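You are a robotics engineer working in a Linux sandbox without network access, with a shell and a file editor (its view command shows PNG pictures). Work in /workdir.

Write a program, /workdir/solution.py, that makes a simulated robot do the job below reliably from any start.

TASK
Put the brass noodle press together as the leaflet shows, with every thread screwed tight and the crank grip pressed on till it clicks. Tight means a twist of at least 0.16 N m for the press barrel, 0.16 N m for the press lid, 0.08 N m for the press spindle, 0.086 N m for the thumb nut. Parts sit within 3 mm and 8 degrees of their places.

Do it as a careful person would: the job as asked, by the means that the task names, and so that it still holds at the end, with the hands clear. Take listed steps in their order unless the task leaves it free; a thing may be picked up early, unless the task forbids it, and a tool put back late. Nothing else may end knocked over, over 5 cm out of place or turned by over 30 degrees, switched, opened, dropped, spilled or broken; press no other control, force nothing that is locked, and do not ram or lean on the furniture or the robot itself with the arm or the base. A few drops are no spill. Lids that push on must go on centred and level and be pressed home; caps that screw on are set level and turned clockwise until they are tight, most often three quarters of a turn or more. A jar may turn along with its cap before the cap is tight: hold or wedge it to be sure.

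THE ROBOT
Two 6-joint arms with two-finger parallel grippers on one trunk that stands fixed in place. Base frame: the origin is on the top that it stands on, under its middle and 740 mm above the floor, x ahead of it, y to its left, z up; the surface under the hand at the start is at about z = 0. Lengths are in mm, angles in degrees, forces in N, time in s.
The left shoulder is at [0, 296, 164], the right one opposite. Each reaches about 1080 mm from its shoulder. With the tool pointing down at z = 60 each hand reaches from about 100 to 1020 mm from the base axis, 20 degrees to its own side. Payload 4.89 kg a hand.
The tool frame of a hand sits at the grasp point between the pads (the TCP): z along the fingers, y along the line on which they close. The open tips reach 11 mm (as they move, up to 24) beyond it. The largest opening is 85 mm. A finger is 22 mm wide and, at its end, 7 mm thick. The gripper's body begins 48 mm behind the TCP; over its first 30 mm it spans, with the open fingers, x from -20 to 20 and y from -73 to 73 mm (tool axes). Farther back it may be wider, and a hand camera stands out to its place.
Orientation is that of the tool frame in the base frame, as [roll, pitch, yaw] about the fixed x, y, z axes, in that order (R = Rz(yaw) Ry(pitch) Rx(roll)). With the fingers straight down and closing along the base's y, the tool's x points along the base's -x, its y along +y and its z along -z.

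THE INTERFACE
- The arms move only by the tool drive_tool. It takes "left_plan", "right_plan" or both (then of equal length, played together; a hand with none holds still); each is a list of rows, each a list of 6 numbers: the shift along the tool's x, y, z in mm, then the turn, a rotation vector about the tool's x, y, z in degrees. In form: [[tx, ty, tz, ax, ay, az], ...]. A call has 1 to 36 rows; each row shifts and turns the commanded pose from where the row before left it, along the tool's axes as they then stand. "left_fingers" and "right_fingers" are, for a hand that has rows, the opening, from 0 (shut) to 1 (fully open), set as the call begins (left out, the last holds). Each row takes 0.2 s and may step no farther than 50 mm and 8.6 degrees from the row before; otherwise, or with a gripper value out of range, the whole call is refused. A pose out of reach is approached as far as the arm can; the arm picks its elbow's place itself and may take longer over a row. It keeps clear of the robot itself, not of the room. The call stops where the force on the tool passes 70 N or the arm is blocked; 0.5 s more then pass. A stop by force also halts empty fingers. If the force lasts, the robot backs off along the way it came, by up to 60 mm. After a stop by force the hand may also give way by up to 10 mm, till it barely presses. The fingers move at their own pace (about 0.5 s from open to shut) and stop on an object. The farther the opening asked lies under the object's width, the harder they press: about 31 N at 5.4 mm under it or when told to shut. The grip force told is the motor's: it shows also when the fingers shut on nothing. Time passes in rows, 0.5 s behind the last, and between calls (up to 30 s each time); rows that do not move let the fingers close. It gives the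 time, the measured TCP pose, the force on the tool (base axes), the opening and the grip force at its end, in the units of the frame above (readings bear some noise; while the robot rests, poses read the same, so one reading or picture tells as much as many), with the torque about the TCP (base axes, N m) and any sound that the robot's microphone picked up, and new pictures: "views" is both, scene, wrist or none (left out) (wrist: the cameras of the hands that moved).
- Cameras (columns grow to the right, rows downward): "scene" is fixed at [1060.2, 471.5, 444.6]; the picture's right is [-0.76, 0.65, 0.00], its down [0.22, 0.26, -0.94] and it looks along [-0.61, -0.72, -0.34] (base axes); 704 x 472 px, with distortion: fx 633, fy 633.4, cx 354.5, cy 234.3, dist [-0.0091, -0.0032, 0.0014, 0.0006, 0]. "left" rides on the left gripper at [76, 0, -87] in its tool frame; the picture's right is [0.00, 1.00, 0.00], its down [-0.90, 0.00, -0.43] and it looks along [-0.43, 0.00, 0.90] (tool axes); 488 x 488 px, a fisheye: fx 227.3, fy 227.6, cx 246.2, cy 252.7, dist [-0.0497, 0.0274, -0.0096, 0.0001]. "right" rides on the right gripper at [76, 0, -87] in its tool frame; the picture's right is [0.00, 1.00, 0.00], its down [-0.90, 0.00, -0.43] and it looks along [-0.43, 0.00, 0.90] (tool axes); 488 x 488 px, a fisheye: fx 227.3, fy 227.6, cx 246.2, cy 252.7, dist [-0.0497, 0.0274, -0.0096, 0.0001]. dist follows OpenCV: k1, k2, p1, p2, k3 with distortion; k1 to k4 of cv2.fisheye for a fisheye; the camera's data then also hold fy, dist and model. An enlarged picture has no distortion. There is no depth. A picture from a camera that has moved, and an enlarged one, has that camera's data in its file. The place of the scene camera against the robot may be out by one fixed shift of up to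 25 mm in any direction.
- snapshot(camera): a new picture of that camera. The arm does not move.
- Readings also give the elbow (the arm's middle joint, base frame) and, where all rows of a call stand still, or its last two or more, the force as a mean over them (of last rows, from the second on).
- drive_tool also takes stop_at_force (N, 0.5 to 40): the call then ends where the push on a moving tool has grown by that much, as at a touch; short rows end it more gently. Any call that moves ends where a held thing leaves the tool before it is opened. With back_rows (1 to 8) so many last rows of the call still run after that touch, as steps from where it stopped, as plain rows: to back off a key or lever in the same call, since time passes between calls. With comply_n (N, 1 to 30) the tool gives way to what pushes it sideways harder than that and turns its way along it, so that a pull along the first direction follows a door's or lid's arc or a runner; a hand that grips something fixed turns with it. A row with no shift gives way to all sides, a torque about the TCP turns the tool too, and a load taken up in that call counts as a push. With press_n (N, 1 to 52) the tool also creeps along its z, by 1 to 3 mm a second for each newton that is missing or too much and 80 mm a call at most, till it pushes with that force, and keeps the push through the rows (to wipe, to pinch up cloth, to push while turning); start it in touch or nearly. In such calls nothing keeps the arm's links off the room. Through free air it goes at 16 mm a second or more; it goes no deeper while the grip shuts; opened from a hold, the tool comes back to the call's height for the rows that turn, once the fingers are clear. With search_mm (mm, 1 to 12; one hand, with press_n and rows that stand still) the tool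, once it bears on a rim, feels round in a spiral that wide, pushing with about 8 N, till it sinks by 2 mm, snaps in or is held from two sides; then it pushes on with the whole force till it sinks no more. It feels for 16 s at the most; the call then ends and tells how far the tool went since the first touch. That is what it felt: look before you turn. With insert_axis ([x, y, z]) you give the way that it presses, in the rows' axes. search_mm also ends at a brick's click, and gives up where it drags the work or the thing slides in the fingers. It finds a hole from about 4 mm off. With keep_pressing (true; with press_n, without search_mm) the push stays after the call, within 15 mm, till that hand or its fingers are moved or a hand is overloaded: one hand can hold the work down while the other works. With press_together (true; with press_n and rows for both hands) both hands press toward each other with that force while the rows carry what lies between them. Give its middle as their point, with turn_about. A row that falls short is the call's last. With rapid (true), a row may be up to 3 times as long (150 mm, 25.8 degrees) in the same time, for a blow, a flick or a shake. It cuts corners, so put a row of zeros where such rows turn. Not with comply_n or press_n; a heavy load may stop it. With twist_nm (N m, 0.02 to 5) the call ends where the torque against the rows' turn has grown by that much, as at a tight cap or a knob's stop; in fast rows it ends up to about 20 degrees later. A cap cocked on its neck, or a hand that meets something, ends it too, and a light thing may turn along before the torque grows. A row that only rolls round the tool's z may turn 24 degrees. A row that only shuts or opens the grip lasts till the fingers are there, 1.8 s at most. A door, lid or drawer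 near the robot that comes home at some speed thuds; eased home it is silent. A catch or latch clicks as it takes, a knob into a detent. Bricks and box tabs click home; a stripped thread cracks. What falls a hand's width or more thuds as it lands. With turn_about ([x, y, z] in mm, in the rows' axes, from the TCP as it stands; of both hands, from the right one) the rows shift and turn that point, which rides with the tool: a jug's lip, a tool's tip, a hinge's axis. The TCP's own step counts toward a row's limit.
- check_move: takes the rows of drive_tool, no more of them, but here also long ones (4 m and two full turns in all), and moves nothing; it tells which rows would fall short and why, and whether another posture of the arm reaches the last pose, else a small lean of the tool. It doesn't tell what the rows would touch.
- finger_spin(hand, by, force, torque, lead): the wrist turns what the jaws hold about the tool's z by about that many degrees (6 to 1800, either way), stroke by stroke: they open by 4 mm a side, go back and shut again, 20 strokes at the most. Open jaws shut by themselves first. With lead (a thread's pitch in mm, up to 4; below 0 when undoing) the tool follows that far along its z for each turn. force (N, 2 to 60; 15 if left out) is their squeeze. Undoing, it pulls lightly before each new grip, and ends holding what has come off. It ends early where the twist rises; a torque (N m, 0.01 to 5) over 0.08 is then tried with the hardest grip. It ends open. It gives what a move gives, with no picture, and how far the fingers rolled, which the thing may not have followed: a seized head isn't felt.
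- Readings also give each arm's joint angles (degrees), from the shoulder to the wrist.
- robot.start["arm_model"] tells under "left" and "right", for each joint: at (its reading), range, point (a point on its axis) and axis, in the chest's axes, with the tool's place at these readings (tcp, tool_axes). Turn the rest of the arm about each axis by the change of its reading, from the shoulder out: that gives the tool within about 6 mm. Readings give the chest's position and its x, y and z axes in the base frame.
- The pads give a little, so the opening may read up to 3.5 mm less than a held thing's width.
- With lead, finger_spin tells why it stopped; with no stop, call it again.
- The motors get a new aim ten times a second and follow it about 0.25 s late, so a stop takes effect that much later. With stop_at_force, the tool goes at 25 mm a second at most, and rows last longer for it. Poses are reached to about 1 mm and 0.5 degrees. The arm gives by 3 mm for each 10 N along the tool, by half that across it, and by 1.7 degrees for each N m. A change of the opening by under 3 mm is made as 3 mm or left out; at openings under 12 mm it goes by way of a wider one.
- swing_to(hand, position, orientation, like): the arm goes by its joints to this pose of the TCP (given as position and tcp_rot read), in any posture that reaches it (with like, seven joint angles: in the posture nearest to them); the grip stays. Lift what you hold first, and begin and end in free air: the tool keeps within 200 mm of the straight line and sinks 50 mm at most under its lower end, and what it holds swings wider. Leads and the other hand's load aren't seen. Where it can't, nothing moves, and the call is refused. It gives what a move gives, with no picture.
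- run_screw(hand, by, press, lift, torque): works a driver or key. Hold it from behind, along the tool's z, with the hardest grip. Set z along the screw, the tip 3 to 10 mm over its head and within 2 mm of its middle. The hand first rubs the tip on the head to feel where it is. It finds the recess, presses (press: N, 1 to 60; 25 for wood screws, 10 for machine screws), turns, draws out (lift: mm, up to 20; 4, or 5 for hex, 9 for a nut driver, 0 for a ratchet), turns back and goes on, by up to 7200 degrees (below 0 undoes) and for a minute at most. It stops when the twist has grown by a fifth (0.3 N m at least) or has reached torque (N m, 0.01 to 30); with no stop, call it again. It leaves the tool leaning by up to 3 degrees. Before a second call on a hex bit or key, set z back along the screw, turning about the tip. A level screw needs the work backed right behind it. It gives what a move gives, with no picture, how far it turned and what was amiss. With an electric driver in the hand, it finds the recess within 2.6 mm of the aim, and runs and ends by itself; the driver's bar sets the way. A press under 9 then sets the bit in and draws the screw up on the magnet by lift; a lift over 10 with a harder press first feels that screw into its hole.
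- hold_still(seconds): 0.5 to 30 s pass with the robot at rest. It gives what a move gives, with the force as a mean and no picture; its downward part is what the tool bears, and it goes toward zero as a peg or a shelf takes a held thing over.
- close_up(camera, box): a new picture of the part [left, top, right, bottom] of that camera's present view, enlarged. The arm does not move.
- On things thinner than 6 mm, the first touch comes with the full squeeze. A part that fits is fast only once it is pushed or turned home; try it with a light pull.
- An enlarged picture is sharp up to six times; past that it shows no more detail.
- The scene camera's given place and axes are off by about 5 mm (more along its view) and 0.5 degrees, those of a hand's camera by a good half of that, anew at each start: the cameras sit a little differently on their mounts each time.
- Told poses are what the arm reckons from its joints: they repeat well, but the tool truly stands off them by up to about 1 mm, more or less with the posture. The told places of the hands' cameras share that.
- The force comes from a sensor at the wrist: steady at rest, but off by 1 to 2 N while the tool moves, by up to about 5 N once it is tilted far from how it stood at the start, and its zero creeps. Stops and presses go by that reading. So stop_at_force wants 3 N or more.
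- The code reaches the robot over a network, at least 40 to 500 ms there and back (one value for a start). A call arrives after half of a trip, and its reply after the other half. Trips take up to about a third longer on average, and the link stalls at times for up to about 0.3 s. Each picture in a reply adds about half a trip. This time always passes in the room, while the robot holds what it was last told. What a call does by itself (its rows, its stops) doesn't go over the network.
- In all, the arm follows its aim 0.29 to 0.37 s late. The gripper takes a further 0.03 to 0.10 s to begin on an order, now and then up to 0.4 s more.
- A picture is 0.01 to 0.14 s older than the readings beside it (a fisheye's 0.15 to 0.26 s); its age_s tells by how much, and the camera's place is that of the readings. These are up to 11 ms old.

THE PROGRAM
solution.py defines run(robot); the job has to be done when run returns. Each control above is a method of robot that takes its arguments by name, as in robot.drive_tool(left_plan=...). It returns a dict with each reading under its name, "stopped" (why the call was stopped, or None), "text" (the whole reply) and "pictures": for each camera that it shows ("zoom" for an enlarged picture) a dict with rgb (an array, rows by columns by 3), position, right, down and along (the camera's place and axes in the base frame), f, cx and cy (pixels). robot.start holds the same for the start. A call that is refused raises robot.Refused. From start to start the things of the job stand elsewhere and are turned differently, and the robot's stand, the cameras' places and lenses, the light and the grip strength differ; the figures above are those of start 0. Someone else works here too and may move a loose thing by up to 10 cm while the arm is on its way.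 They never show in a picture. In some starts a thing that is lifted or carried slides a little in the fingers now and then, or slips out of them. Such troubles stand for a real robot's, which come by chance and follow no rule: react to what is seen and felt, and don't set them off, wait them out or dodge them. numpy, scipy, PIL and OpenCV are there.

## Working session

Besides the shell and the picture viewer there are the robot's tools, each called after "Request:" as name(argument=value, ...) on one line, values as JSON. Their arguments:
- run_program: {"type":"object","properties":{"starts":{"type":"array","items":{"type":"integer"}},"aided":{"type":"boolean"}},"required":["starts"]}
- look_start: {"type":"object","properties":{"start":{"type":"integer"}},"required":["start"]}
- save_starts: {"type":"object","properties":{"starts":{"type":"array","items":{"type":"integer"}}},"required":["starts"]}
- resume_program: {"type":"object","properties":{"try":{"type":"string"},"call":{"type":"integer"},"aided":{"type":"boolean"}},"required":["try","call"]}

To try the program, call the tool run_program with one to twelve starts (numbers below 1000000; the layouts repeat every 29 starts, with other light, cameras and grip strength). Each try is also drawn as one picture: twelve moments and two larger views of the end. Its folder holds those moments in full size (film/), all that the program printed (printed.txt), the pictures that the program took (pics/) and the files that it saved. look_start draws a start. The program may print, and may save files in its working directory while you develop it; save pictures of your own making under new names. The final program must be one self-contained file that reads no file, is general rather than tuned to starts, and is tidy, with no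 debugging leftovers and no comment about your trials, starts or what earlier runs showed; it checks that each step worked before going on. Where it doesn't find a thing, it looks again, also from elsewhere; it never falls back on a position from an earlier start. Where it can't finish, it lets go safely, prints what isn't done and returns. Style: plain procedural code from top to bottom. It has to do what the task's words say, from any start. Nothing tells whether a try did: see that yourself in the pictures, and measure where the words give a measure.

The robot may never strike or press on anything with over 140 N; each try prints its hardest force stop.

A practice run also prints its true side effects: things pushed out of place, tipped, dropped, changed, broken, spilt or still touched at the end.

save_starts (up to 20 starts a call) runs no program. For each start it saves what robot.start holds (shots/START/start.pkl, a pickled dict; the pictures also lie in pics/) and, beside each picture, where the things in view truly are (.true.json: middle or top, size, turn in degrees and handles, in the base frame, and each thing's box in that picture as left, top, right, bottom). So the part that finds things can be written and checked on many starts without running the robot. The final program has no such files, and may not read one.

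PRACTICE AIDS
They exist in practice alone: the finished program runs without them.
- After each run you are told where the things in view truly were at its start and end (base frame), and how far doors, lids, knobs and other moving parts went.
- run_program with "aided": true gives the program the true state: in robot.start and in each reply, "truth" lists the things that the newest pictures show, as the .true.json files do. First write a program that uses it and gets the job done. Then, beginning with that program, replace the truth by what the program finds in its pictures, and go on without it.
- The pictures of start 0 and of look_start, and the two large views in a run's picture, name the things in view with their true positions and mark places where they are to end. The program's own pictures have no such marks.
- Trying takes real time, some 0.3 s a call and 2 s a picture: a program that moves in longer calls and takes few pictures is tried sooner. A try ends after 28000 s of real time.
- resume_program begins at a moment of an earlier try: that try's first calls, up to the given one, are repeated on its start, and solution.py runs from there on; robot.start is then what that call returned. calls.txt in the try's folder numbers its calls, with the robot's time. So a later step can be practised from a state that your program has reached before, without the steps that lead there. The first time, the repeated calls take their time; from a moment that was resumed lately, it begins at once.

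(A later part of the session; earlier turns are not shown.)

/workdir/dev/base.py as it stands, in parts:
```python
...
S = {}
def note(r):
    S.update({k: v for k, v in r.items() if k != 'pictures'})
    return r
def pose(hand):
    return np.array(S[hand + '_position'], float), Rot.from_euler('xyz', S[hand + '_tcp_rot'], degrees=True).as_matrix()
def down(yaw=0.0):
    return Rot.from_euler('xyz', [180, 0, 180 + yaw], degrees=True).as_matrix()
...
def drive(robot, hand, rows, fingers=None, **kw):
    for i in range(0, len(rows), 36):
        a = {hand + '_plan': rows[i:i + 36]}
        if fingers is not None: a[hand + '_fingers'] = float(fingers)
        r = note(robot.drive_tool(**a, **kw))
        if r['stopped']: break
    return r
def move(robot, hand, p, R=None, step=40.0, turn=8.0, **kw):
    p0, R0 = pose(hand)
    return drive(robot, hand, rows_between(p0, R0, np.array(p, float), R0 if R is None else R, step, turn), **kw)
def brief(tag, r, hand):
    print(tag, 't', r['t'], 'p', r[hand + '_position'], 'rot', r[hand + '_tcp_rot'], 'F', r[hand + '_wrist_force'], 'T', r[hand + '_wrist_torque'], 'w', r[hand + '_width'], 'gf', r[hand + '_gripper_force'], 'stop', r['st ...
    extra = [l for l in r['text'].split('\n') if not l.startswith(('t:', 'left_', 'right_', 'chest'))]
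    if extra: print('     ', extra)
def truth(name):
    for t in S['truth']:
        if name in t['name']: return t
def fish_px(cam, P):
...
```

```bash
cd /workdir; cut -c1-400 runs/005_start0/printed.txt | head -30
```

```text
<frozen runpy>:88: UserWarning: Gimbal lock detected. Setting third angle to zero since it is not possible to uniquely determine all angles.
swing t 4.3 p [560.2, 250.3, 220.0] rot [-25.8, -89.8, 115.7] F [-2.7, 3.2, 3.6] T [0.48, -0.01, 0.33] w 85.0 gf 0.0 stop None
[-23.6, 24.1, 0.0, 102.4, 36.0, 23.7, -0.6]
[559.5 335.7 296.5]
noodle die down t 11.8 p [415.5, -226.3, 33.6] rot [180.0, 0.0, 180.0] F [-0.1, -0.5, 0.7] T [0.08, -0.01, 0.0] w 66.1 gf 0.2 stop None
      ["right joints allow a turn about the tool's z of: [160.0, -180.0]"]
noodle die shut t 13.6 p [415.4, -226.3, 33.7] rot [180.0, 0.0, 180.0] F [0.1, 0.0, 0.4] T [0.0, 0.0, 0.0] w 45.8 gf 30.2 stop None
      ["right joints allow a turn about the tool's z of: [160.0, -180.0]"]
noodle die up t 16.9 p [414.3, -225.4, 169.9] rot [-180.0, 0.2, 180.0] F [-0.7, -0.3, -0.9] T [0.04, -0.11, -0.02] w 45.8 gf 30.3 stop None
shown at [559.2 139.6 296.4] [559.6 139.3 310.1]
shown at [560.2 141.  387. ] [560.6 140.7 400.7]
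noodle die back t 28.5 p [415.5, -226.7, 33.5] rot [180.0, -0.1, 180.0] F [0.1, -0.1, -0.6] T [0.0, -0.09, 0.0] w 45.8 gf 30.9 stop stopped in row 1 (right hand): the force on the tool changed by as much as was asked; the commanded pose now lies on the row's line, as far along as the tool got
      ["right joints allow a turn about the tool's z of: [160.0, -180.0]", "stopped in row 1 (right hand): the force on the tool changed by as much as was asked; the commanded pose now lies on the row's line, as far along as the tool got"]
press lid down t 36.9 p [435.9, -406.7, 54.1] rot [-179.7, 0.1, 180.0] F [0.0, 0.0, 0.5] T [0.01, -0.02, 0.02] w 50.0 gf 0.1 stop stopped in row 1 (right hand): the force on the tool changed by as much as was asked; the commanded pose now lies on the row's line, as far along as the tool got
      ["right joints allow a turn about the tool's z of: [190.0, -150.0]", "stopped in row 1 (right hand): the force on the tool changed by as much as was asked; the commanded pose now lies on the row's line, as far along as the tool got"]
press lid shut t 38.9 p [435.8, -406.7, 54.1] rot [-179.8, 0.1, 180.0] F [-0.1, -0.4, -0.5] T [0.07, -0.01, 0.01] w 0.0 gf 22.8 stop None
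      ["right joints allow a turn about the tool's z of: [190.0, -150.0]"]
press lid up t 42.2 p [436.7, -406.9, 169.8] rot [-180.0, -0.1, -180.0] F [0.1, 0.6, -1.0] T [-0.07, 0.02, -0.01] w 0.0 gf 22.2 stop None
shown at [558.6 140.5 287.9] [558.4 140.8 316. ]
shown at [561.2 139.5 379.5] [561.  139.8 407.6]
press lid back t 55.0 p [435.8, -406.0, 51.9] rot [-179.8, 0.1, 180.0] F [-0.4, -0.1, -0.1] T [0.03, -0.06, 0.0] w 0.0 gf 21.8 stop None
      ["right joints allow a turn about the tool's z of: [190.0, -150.0]"]
press barrel down t 64.3 p [657.4, -334.3, 89.9] rot [-180.0, -0.1, -180.0] F [-0.5, 0.3, 0.3] T [-0.03, -0.07, 0.0] w 74.5 gf 0.1 stop None
      ["right joints allow a turn about the tool's z of: [180.0, -170.0]"]
press barrel shut t 66.1 p [656.9, -334.2, 90.3] rot [-179.7, 0.3, 179.9] F [0.5, -1.0, -0.1] T [-0.04, -0.13, -0.02] w 53.5 gf 31.1 stop None
      ["right joints allow a turn about the tool's z of: [180.0, -170.0]"]
press barrel up t 69.0 p [658.1, -333.4, 169.2] rot [179.9, -0.3, -180.0] F [0.4, 0.2, -3.0] T [-0.02, 0.06, -0.01] w 53.5 gf 30.8 stop None
shown at [557.4 139.1 296.2] [557.3 138.9 331.5]
shown at [560.3 140.1 388. ] [560.2 139.9 423.3]
Traceback (most recent call last):
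```

View /workdir/runs/005_start0/film.png

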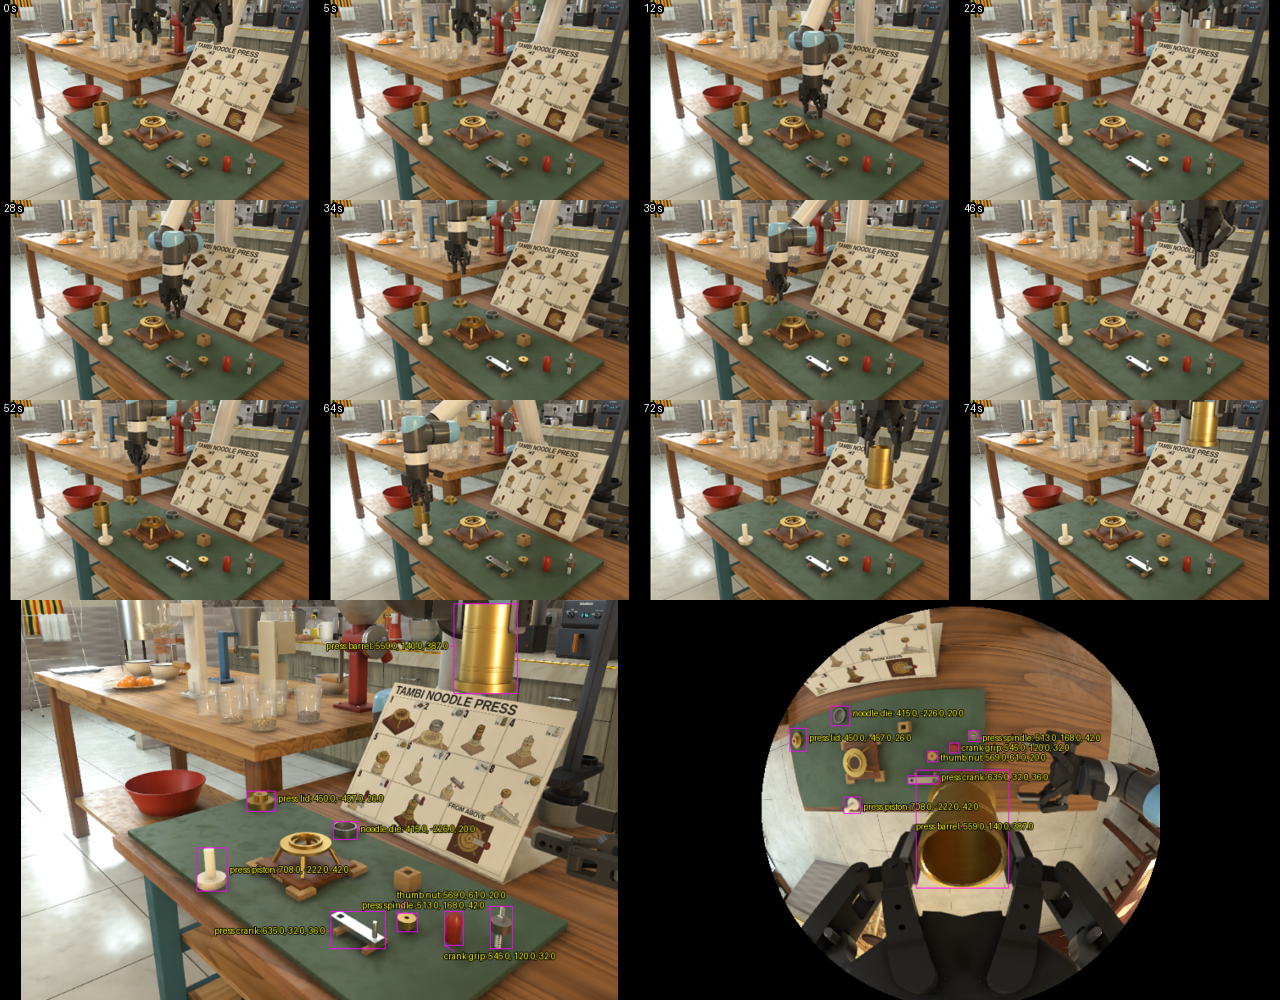

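```bash
cd /workdir; cat > dev/mont.py <<'EOF'
import sys, cv2, numpy as np
out, cols, size = sys.argv[1], int(sys.argv[2]), int(sys.argv[3])
ims = []
for f in sys.argv[4:]:
    im = cv2.imread(f)
    s = size / max(im.shape[:2])
    im = cv2.resize(im, None, fx=s, fy=s, interpolation=cv2.INTER_AREA if s < 1 else cv2.INTER_CUBIC)
    cv2.putText(im, f.split('/')[-1][:-4], (4, 14), 0, 0.5, (255, 0, 255), 1)
    ims.append(im)
h = max(i.shape[0] for i in ims); w = max(i.shape[1] for i in ims)
ims = [cv2.copyMakeBorder(i, 0, h - i.shape[0], 0, w - i.shape[1], 0) for i in ims]
while len(ims) % cols: ims.append(ims[0] * 0)
cv2.imwrite(out, np.vstack([np.hstack(ims[i:i + cols]) for i in range(0, len(ims), cols)]))
EOF
ls runs/005_start0/film; python3 dev/mont.py tmp/a.png 3 488 runs/005_start0/pics/*zoom.png; python3 dev/mont.py tmp/b.png 2 704 runs/005_start0/film/0[3-6]*
```

```text
00_0s.png
01_5s.png
02_12s.png
03_22s.png
04_28s.png
05_34s.png
06_39s.png
07_46s.png
08_52s.png
09_64s.png
10_72s.png
11_74s.png
```

View /workdir/tmp/a.png

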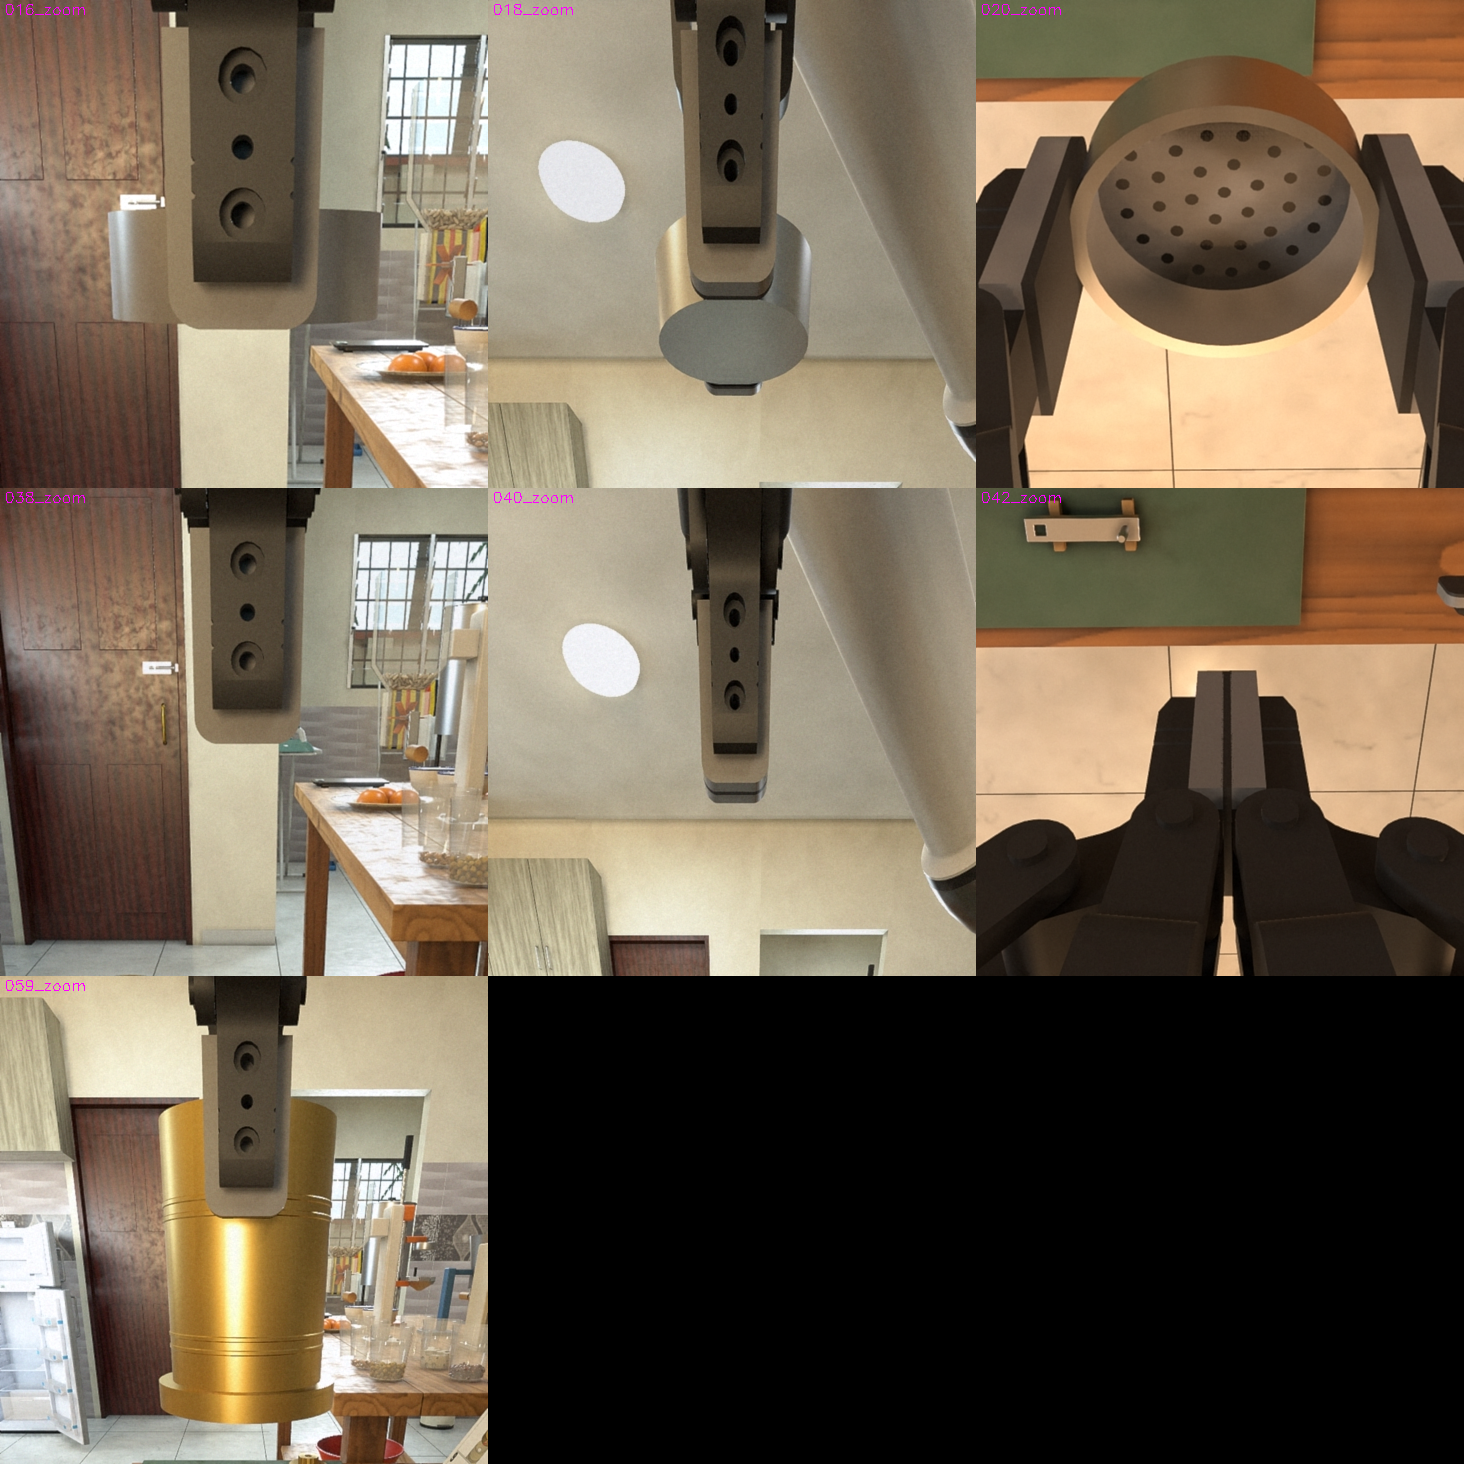

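View /workdir/tmp/b.png

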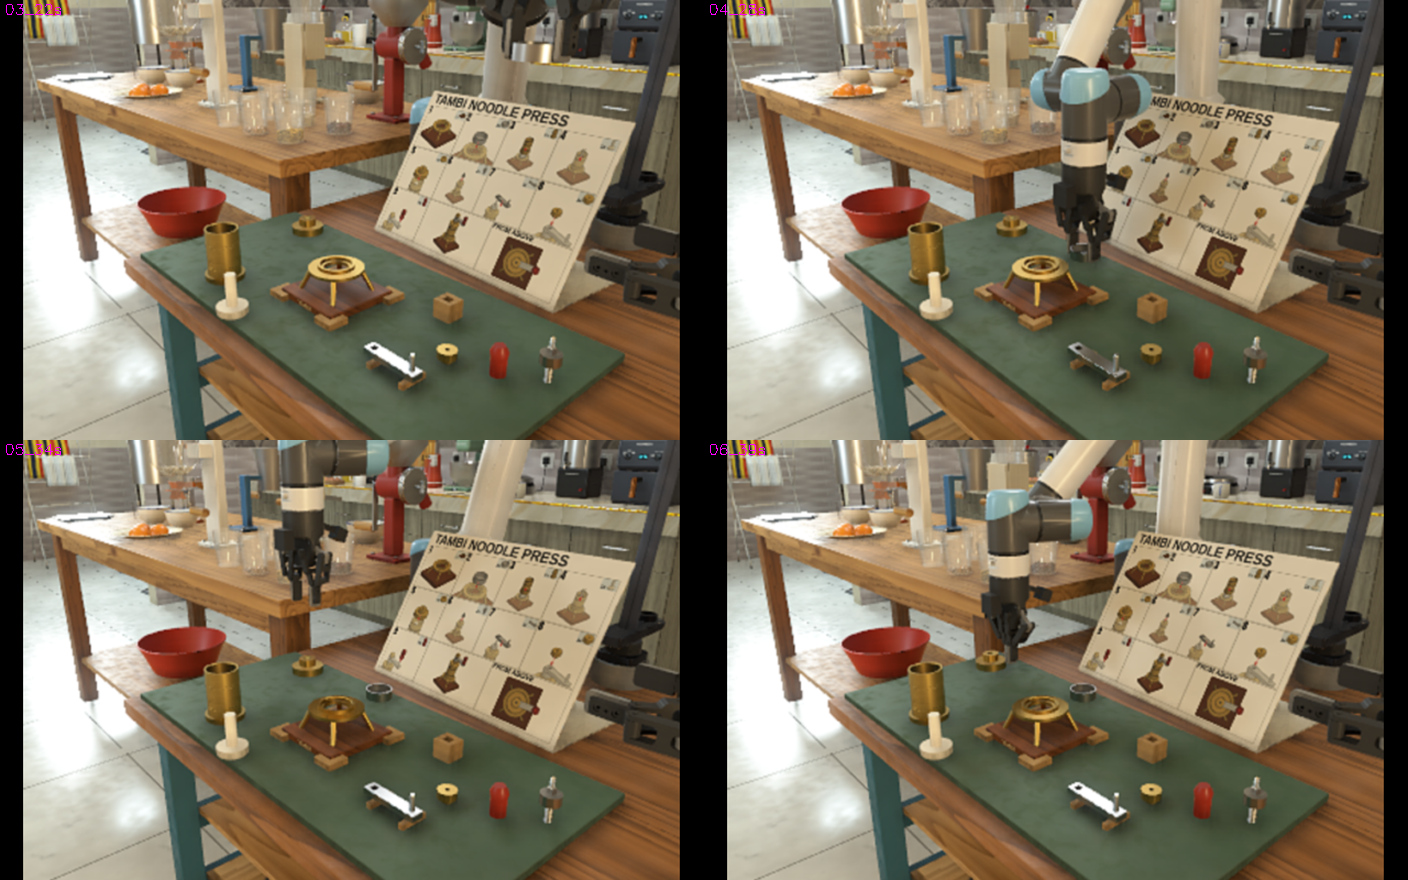

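```bash
cd /workdir; cat > dev/e2.py <<'EOF'
def zoom_at(robot, camname, cam, c, radius):
    u, v = fish_px(cam, c)
    half = max(41, 227 * radius / np.linalg.norm(c - cam['position']))
    return robot.close_up(camera=camname, box=[int(np.clip(x, 0, 488)) for x in (u - half, v - half, u + half, v + half)])
def run(robot):
    note(robot.start)
    T = {t['name']: t for t in S['truth']}
    r = move(robot, 'left', [560, 250, 350], down())
    RL = np.array([[0,0,1],[-1,0,0],[0,-1,0]], float).T
    r = note(robot.swing_to(hand='left', position=[560, 250, 220], orientation=list(Rot.from_matrix(RL).as_euler('xyz', degrees=True))))
    move(robot, 'left', [560, 250, 220], RL)
    cam = robot.snapshot(camera='left')['pictures']['left']
    zc = cam['position'][2]
    for name, gz, w in [('press lid', 52, 30), ('press barrel', 100, 54), ('press piston', 78, 15), ('thumb nut', 40, 26), ('crank grip', 58, 23), ('press spindle', 62, 26), ('press crank', 43, 18)]:
        for attempt in range(2):
            note(robot.snapshot(camera='scene'))
            c = np.array(truth(name)['centre']); top = T[name]['foot_top_z'][1]
            R = down(90 if name == 'press crank' else 0)
            p, _ = pose('right')
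            move(robot, 'right', [p[0], p[1], 170])
            move(robot, 'right', [c[0], c[1], 170], R, fingers=min(1, (w + 20) / 85))
            move(robot, 'right', [c[0], c[1], top + 30], R)
            r = move(robot, 'right', [c[0], c[1], gz], R, stop_at_force=6)
            brief(name + ' down', r, 'right')
            r = drive(robot, 'right', [[0] * 6] * 4, fingers=0)
            brief(name + ' shut', r, 'right')
            if r['right_width'] > 5: break
        pg, Rg = pose('right')
        r = move(robot, 'right', [c[0], c[1], 170], R)
        r = note(robot.hold_still(seconds=1))
        brief(name + ' up', r, 'right')
        for dz in (0, 70):
            r = move(robot, 'right', [560, 140, zc + gz - c[2] + dz], down(90 if name != 'press crank' else 0))
            p, _ = pose('right')
            pc = p + (c - pg)
            print('shown at', pc, p)
            zoom_at(robot, 'left', cam, pc, 0.75 * max(T[name]['size']))
        camr = robot.snapshot(camera='right')['pictures']['right']
        zoom_at(robot, 'right', camr, pc, 0.75 * max(T[name]['size']))
        move(robot, 'right', [c[0], c[1], 170], R)
        move(robot, 'right', pg + [0, 0, 8], R)
        r = move(robot, 'right', pg + [0, 0, -2], R, stop_at_force=4)
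        brief(name + ' back', r, 'right')
        drive(robot, 'right', [[0] * 6] * 4, fingers=min(1, (w + 20) / 85))
    move(robot, 'right', pose('right')[0] + [0, 0, 100])
    # finger tip reach against opening
    move(robot, 'right', [560, -330, 170], down())
    for w in (85, 70, 55, 40, 25, 10, 0):
        move(robot, 'right', [560, -330, 45], down(), fingers=w / 85)
        drive(robot, 'right', [[0] * 6] * 4)
        r = drive(robot, 'right', [[0, 0, 1, 0, 0, 0]] * 30, stop_at_force=3)
        brief('tip %d' % w, r, 'right')
        move(robot, 'right', [560, -330, 45], down())
EOF
cat dev/base.py dev/e2.py > solution.py
```

```text
(no output)
```

Request:
run_program(starts=[0], aided=true)

```text
start 0: the program ran to its end; ended at 243 s after 160 calls; force stops 0; side effects: none; picture: runs/006_start0/film.png
truly, at the start (base frame, mm): noodle die middle [415.0, -226.0, 20.0], turned -76.0 degrees; press piston middle [708.0, -222.0, 42.0], turned -47.0 degrees; press crank middle [635.0, 31.0, 36.0], turned 90.0 degrees; press barrel middle [657.0, -334.0, 55.0], turned 30.0 degrees; press lid middle [436.0, -407.0, 26.0], turned -44.0 degrees; press spindle middle [513.0, 168.0, 42.0], turned -100.0 degrees; thumb nut middle [569.0, 61.0, 20.0], turned -164.0 degrees; crank grip middle [545.0, 120.0, 32.0], turned 90.0 degrees; press stand middle [565.0, -160.0, 40.0], turned 90.0 degrees; tambi press leaflet middle [235.0, -130.0, 133.0], turned 86.0 degrees; tambi press work board middle [555.0, -160.0, 20.0], turned 90.0 degrees; maize cup middle [280.0, -680.0, 168.0], turned -90.0 degrees
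truly, at the end (base frame, mm): noodle die middle [415.0, -226.0, 20.0], turned -76.0 degrees; press piston middle [708.0, -222.0, 42.0], turned -47.0 degrees; press crank middle [635.0, 31.0, 36.0], turned 90.0 degrees; press barrel middle [657.0, -334.0, 55.0], turned 30.0 degrees; press lid middle [436.0, -407.0, 26.0], turned -44.0 degrees; press spindle middle [513.0, 168.0, 42.0], turned -100.0 degrees; thumb nut middle [569.0, 61.0, 20.0], turned -164.0 degrees; crank grip middle [545.0, 120.0, 32.0], turned 90.0 degrees; press stand middle [565.0, -160.0, 40.0], turned 90.0 degrees; tambi press work board middle [555.0, -160.0, 20.0], turned 90.0 degrees; tambi press leaflet middle [235.0, -130.0, 133.0], turned 86.0 degrees; lever grip middle [585.0, -350.0, -383.0], turned -180.0 degrees
ow 17 (right hand): the force on the tool changed by as much as was asked; the commanded pose now lies on the row's line, as far along as the tool got
      ["right joints allow a turn about the tool's z of: [180.0, -170.0]", "stopped in row 17 (right hand): the force on the tool changed by as much as was asked; the commanded pose now lies on the row's line, as far along as the tool got"]
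tip 40 t 220.4 p [559.8, -330.6, 34.3] rot [-180.0, 0.0, -179.8] F [0.2, -0.2, 0.3] T [0.04, 0.02, -0.02] w 40.2 gf 0.0 stop stopped in row 13 (right hand): the force on the tool changed by as much as was asked; the commanded pose now lies on the row's line, as far along as the tool got
      ["right joints allow a turn about the tool's z of: [180.0, -170.0]", "stopped in row 13 (right hand): the force on the tool changed by as much as was asked; the commanded pose now lies on the row's line, as far along as the tool got"]
tip 25 t 227.3 p [560.3, -330.4, 35.7] rot [-180.0, 0.0, 179.7] F [0.4, -0.2, -0.5] T [0.03, 0.06, 0.0] w 25.2 gf 0.0 stop stopped in row 13 (right hand): the force on the tool changed by as much as was asked; the commanded pose now lies on the row's line, as far along as the tool got
      ["right joints allow a turn about the tool's z of: [180.0, -170.0]", "stopped in row 13 (right hand): the force on the tool changed by as much as was asked; the commanded pose now lies on the row's line, as far along as the tool got"]
tip 10 t 233.9 p [561.1, -329.7, 36.1] rot [-180.0, 0.0, -179.8] F [-0.1, 0.1, 0.5] T [-0.03, 0.0, 0.0] w 10.5 gf 0.0 stop stopped in row 12 (right hand): the force on the tool changed by as much as was asked; the commanded pose now lies on the row's line, as far along as the tool got
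      ["right joints allow a turn about the tool's z of: [180.0, -170.0]", "stopped in row 12 (right hand): the force on the tool changed by as much as was asked; the commanded pose now lies on the row's line, as far along as the tool got"]
tip 0 t 241.4 p [560.1, -330.4, 35.8] rot [-180.0, 0.0, 179.7] F [0.1, 0.0, 0.4] T [-0.02, 0.02, 0.0] w 0.0 gf 21.0 stop stopped in row 12 (right hand): the force on the tool changed by as much as was asked; the commanded pose now lies on the row's line, as far along as the tool got
      ["right joints allow a turn about the tool's z of: [180.0, -170.0]", "stopped in row 12 (right hand): the force on the tool changed by as much as was asked; the commanded pose now lies on the row's line, as far along as the tool got"]
```

```bash
cd /workdir; d=$(ls -d runs/* | tail -1); echo $d; cut -c1-190 $d/printed.txt | grep -v "^      "; z=($(ls $d/pics/*zoom.png)); python3 dev/mont.py tmp/a.png 3 488 ${z[@]:0:9};  python3 dev/mont.py tmp/b.png 3 488 ${z[@]:9:12}
```

```text
runs/006_start0
<frozen runpy>:88: UserWarning: Gimbal lock detected. Setting third angle to zero since it is not possible to uniquely determine all angles.
press lid down t 11.2 p [435.2, -407.0, 52.0] rot [179.9, -0.2, 180.0] F [-0.5, -0.3, -0.6] T [0.05, -0.08, -0.01] w 50.0 gf 0.1 stop None
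press lid shut t 13.0 p [435.2, -407.0, 52.2] rot [180.0, -0.2, 180.0] F [-0.2, 0.3, -0.1] T [-0.03, -0.03, -0.01] w 31.5 gf 30.8 stop None
press lid up t 16.1 p [435.9, -407.2, 170.4] rot [180.0, 0.1, 179.9] F [-0.5, 0.3, -2.6] T [-0.05, -0.08, -0.02] w 31.5 gf 30.1 stop None
shown at [559.6 140.6 294.5] [558.8 140.6 320.7]
shown at [560.7 140.5 366.8] [559.9 140.5 393. ]
press lid back t 28.9 p [435.2, -407.2, 52.3] rot [-179.9, 0.1, 179.7] F [-0.4, -0.7, 0.2] T [0.1, -0.05, 0.0] w 31.1 gf 31.1 stop stopped in row 1 (right hand): the force on the tool change
press barrel down t 37.7 p [657.3, -334.1, 99.8] rot [-179.9, 0.0, -179.9] F [-0.1, -0.5, 0.6] T [0.08, 0.0, 0.0] w 73.8 gf 0.0 stop None
press barrel shut t 39.5 p [656.6, -333.7, 100.1] rot [179.8, -0.3, -179.9] F [-1.3, 0.3, 2.2] T [-0.01, -0.01, -0.02] w 53.5 gf 31.1 stop None
press barrel up t 42.4 p [657.1, -334.5, 169.0] rot [-180.0, 0.0, 179.8] F [0.2, -0.2, -3.2] T [0.03, 0.03, -0.02] w 53.5 gf 30.7 stop None
shown at [559.7 139.6 297.5] [559.3 139.9 342.6]
shown at [561.  139.7 365.8] [560.6 140.  410.9]
press barrel back t 54.1 p [657.6, -333.8, 100.1] rot [179.9, 0.2, 179.7] F [-0.6, -0.1, -2.0] T [0.02, -0.07, -0.01] w 53.5 gf 30.5 stop stopped in row 1 (right hand): the force on the tool
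press piston down t 62.2 p [708.1, -222.2, 78.2] rot [-179.8, -0.1, 179.7] F [-0.4, 0.0, -0.1] T [0.0, -0.06, 0.0] w 35.3 gf 0.0 stop None
press piston shut t 64.0 p [708.0, -222.3, 78.1] rot [-179.8, -0.1, 179.7] F [-0.2, -0.2, 0.1] T [0.05, 0.0, 0.0] w 16.1 gf 30.7 stop None
press piston up t 67.1 p [707.4, -221.7, 169.8] rot [-179.8, 0.0, -179.8] F [-0.4, -0.5, -0.9] T [0.07, -0.07, -0.01] w 16.1 gf 30.8 stop None
shown at [560.1 139.8 296.7] [560.1 139.5 332.8]
shown at [561.3 140.7 366.1] [561.3 140.4 402.2]
press piston back t 78.6 p [708.2, -222.2, 77.7] rot [-179.9, -0.2, 179.9] F [-0.1, 0.0, -0.3] T [0.02, 0.03, 0.0] w 16.1 gf 31.1 stop stopped in row 1 (right hand): the force on the tool ch
thumb nut down t 87.5 p [569.4, 61.0, 39.2] rot [-179.9, -0.1, 179.9] F [0.3, -0.2, -0.2] T [0.04, 0.05, 0.01] w 46.5 gf 0.0 stop None
thumb nut shut t 89.3 p [569.4, 61.0, 39.3] rot [-179.9, -0.1, 179.9] F [0.2, -0.1, 0.0] T [-0.01, 0.01, 0.0] w 25.9 gf 30.2 stop None
thumb nut up t 92.7 p [568.6, 60.4, 169.6] rot [179.9, 0.1, 179.9] F [-0.1, 0.4, -1.2] T [-0.05, -0.03, -0.03] w 25.9 gf 31.0 stop None
shown at [559.2 139.9 296.5] [559.6 139.9 315.8]
shown at [559.8 139.9 367.5] [560.2 139.9 386.8]
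thumb nut back t 104.2 p [569.0, 60.9, 39.3] rot [-179.9, 0.1, 179.9] F [0.9, 0.5, 0.8] T [-0.02, 0.11, 0.0] w 25.9 gf 31.1 stop stopped in row 1 (right hand): the force on the tool changed 
crank grip down t 112.3 p [545.3, 119.4, 58.1] rot [-180.0, 0.1, 179.9] F [-0.5, 0.6, 0.5] T [-0.09, -0.07, 0.01] w 42.7 gf 0.1 stop None
crank grip shut t 114.1 p [545.3, 119.4, 58.3] rot [-180.0, 0.1, -180.0] F [-0.2, 0.0, 0.3] T [0.03, 0.0, -0.01] w 22.8 gf 31.1 stop None
crank grip up t 117.2 p [544.9, 120.0, 169.8] rot [-180.0, 0.1, -180.0] F [-0.3, 0.0, -0.5] T [0.0, -0.03, -0.01] w 22.8 gf 30.7 stop None
shown at [559.9 140.4 295.8] [560.2 139.8 322.1]
shown at [559.7 140.1 366.1] [560.  139.5 392.4]
crank grip back t 128.7 p [545.9, 119.5, 58.3] rot [180.0, 0.1, -179.9] F [-0.4, 0.0, 0.9] T [0.02, -0.03, 0.01] w 22.8 gf 30.6 stop stopped in row 1 (right hand): the force on the tool chan
press spindle down t 137.0 p [512.4, 168.7, 61.5] rot [180.0, 0.0, -179.9] F [0.3, 0.1, -0.2] T [0.0, 0.04, 0.0] w 45.8 gf 0.1 stop None
press spindle shut t 138.9 p [512.4, 168.6, 61.7] rot [180.0, 0.0, -180.0] F [-0.2, 0.0, 0.4] T [-0.02, -0.04, 0.0] w 25.9 gf 31.0 stop None
press spindle up t 141.9 p [513.0, 167.6, 169.9] rot [180.0, 0.0, -180.0] F [-0.3, 0.0, -1.6] T [0.0, -0.04, -0.01] w 25.9 gf 30.5 stop None
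shown at [560.6 138.2 296.3] [560.  138.8 316. ]
shown at [560.8 139.8 366.6] [560.2 140.4 386.3]
press spindle back t 153.4 p [512.8, 168.9, 61.7] rot [179.9, 0.0, -179.9] F [-0.1, 0.1, 0.5] T [-0.02, 0.0, 0.01] w 25.9 gf 31.0 stop stopped in row 1 (right hand): the force on the tool ch
press crank down t 163.8 p [634.8, 30.4, 42.8] rot [-179.8, 0.1, -90.2] F [0.6, 0.4, 0.5] T [-0.04, 0.09, 0.01] w 38.1 gf 0.1 stop None
press crank shut t 165.6 p [634.8, 30.4, 42.8] rot [-179.8, 0.1, -90.2] F [0.2, 0.5, 1.0] T [-0.08, 0.03, 0.0] w 17.8 gf 30.8 stop None
press crank up t 168.9 p [635.1, 31.0, 169.8] rot [-179.9, 0.0, -89.7] F [-0.3, 0.7, -1.9] T [-0.09, -0.03, -0.01] w 17.8 gf 30.8 stop None
shown at [560.7 141.2 296.9] [560.5 140.6 303.7]
shown at [559.7 140.2 367. ] [559.5 139.6 373.8]
press crank back t 180.1 p [634.5, 30.0, 42.8] rot [-179.8, 0.0, -89.9] F [-0.7, 0.4, 1.0] T [-0.05, -0.01, -0.01] w 17.8 gf 30.7 stop None
tip 85 t 195.3 p [560.1, -330.4, 22.7] rot [-180.0, 0.0, -179.8] F [0.6, -0.6, -0.3] T [0.06, 0.06, -0.01] w 85.0 gf 1.0 stop stopped in row 24 (right hand): the force on the tool changed by
tip 70 t 204.4 p [560.5, -329.7, 28.0] rot [-180.0, 0.0, -179.8] F [0.2, -0.2, 0.2] T [0.03, 0.06, 0.01] w 70.3 gf 0.0 stop stopped in row 20 (right hand): the force on the tool changed by a
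tip 55 t 212.8 p [560.4, -329.7, 31.6] rot [-180.0, 0.0, 179.7] F [-0.1, -0.4, 0.4] T [0.06, 0.0, 0.01] w 55.3 gf 0.1 stop stopped in row 17 (right hand): the force on the tool changed by as
tip 40 t 220.4 p [559.8, -330.6, 34.3] rot [-180.0, 0.0, -179.8] F [0.2, -0.2, 0.3] T [0.04, 0.02, -0.02] w 40.2 gf 0.0 stop stopped in row 13 (right hand): the force on the tool changed by 
tip 25 t 227.3 p [560.3, -330.4, 35.7] rot [-180.0, 0.0, 179.7] F [0.4, -0.2, -0.5] T [0.03, 0.06, 0.0] w 25.2 gf 0.0 stop stopped in row 13 (right hand): the force on the tool changed by as
tip 10 t 233.9 p [561.1, -329.7, 36.1] rot [-180.0, 0.0, -179.8] F [-0.1, 0.1, 0.5] T [-0.03, 0.0, 0.0] w 10.5 gf 0.0 stop stopped in row 12 (right hand): the force on the tool changed by as
tip 0 t 241.4 p [560.1, -330.4, 35.8] rot [-180.0, 0.0, 179.7] F [0.1, 0.0, 0.4] T [-0.02, 0.02, 0.0] w 0.0 gf 21.0 stop stopped in row 12 (right hand): the force on the tool changed by as m
```

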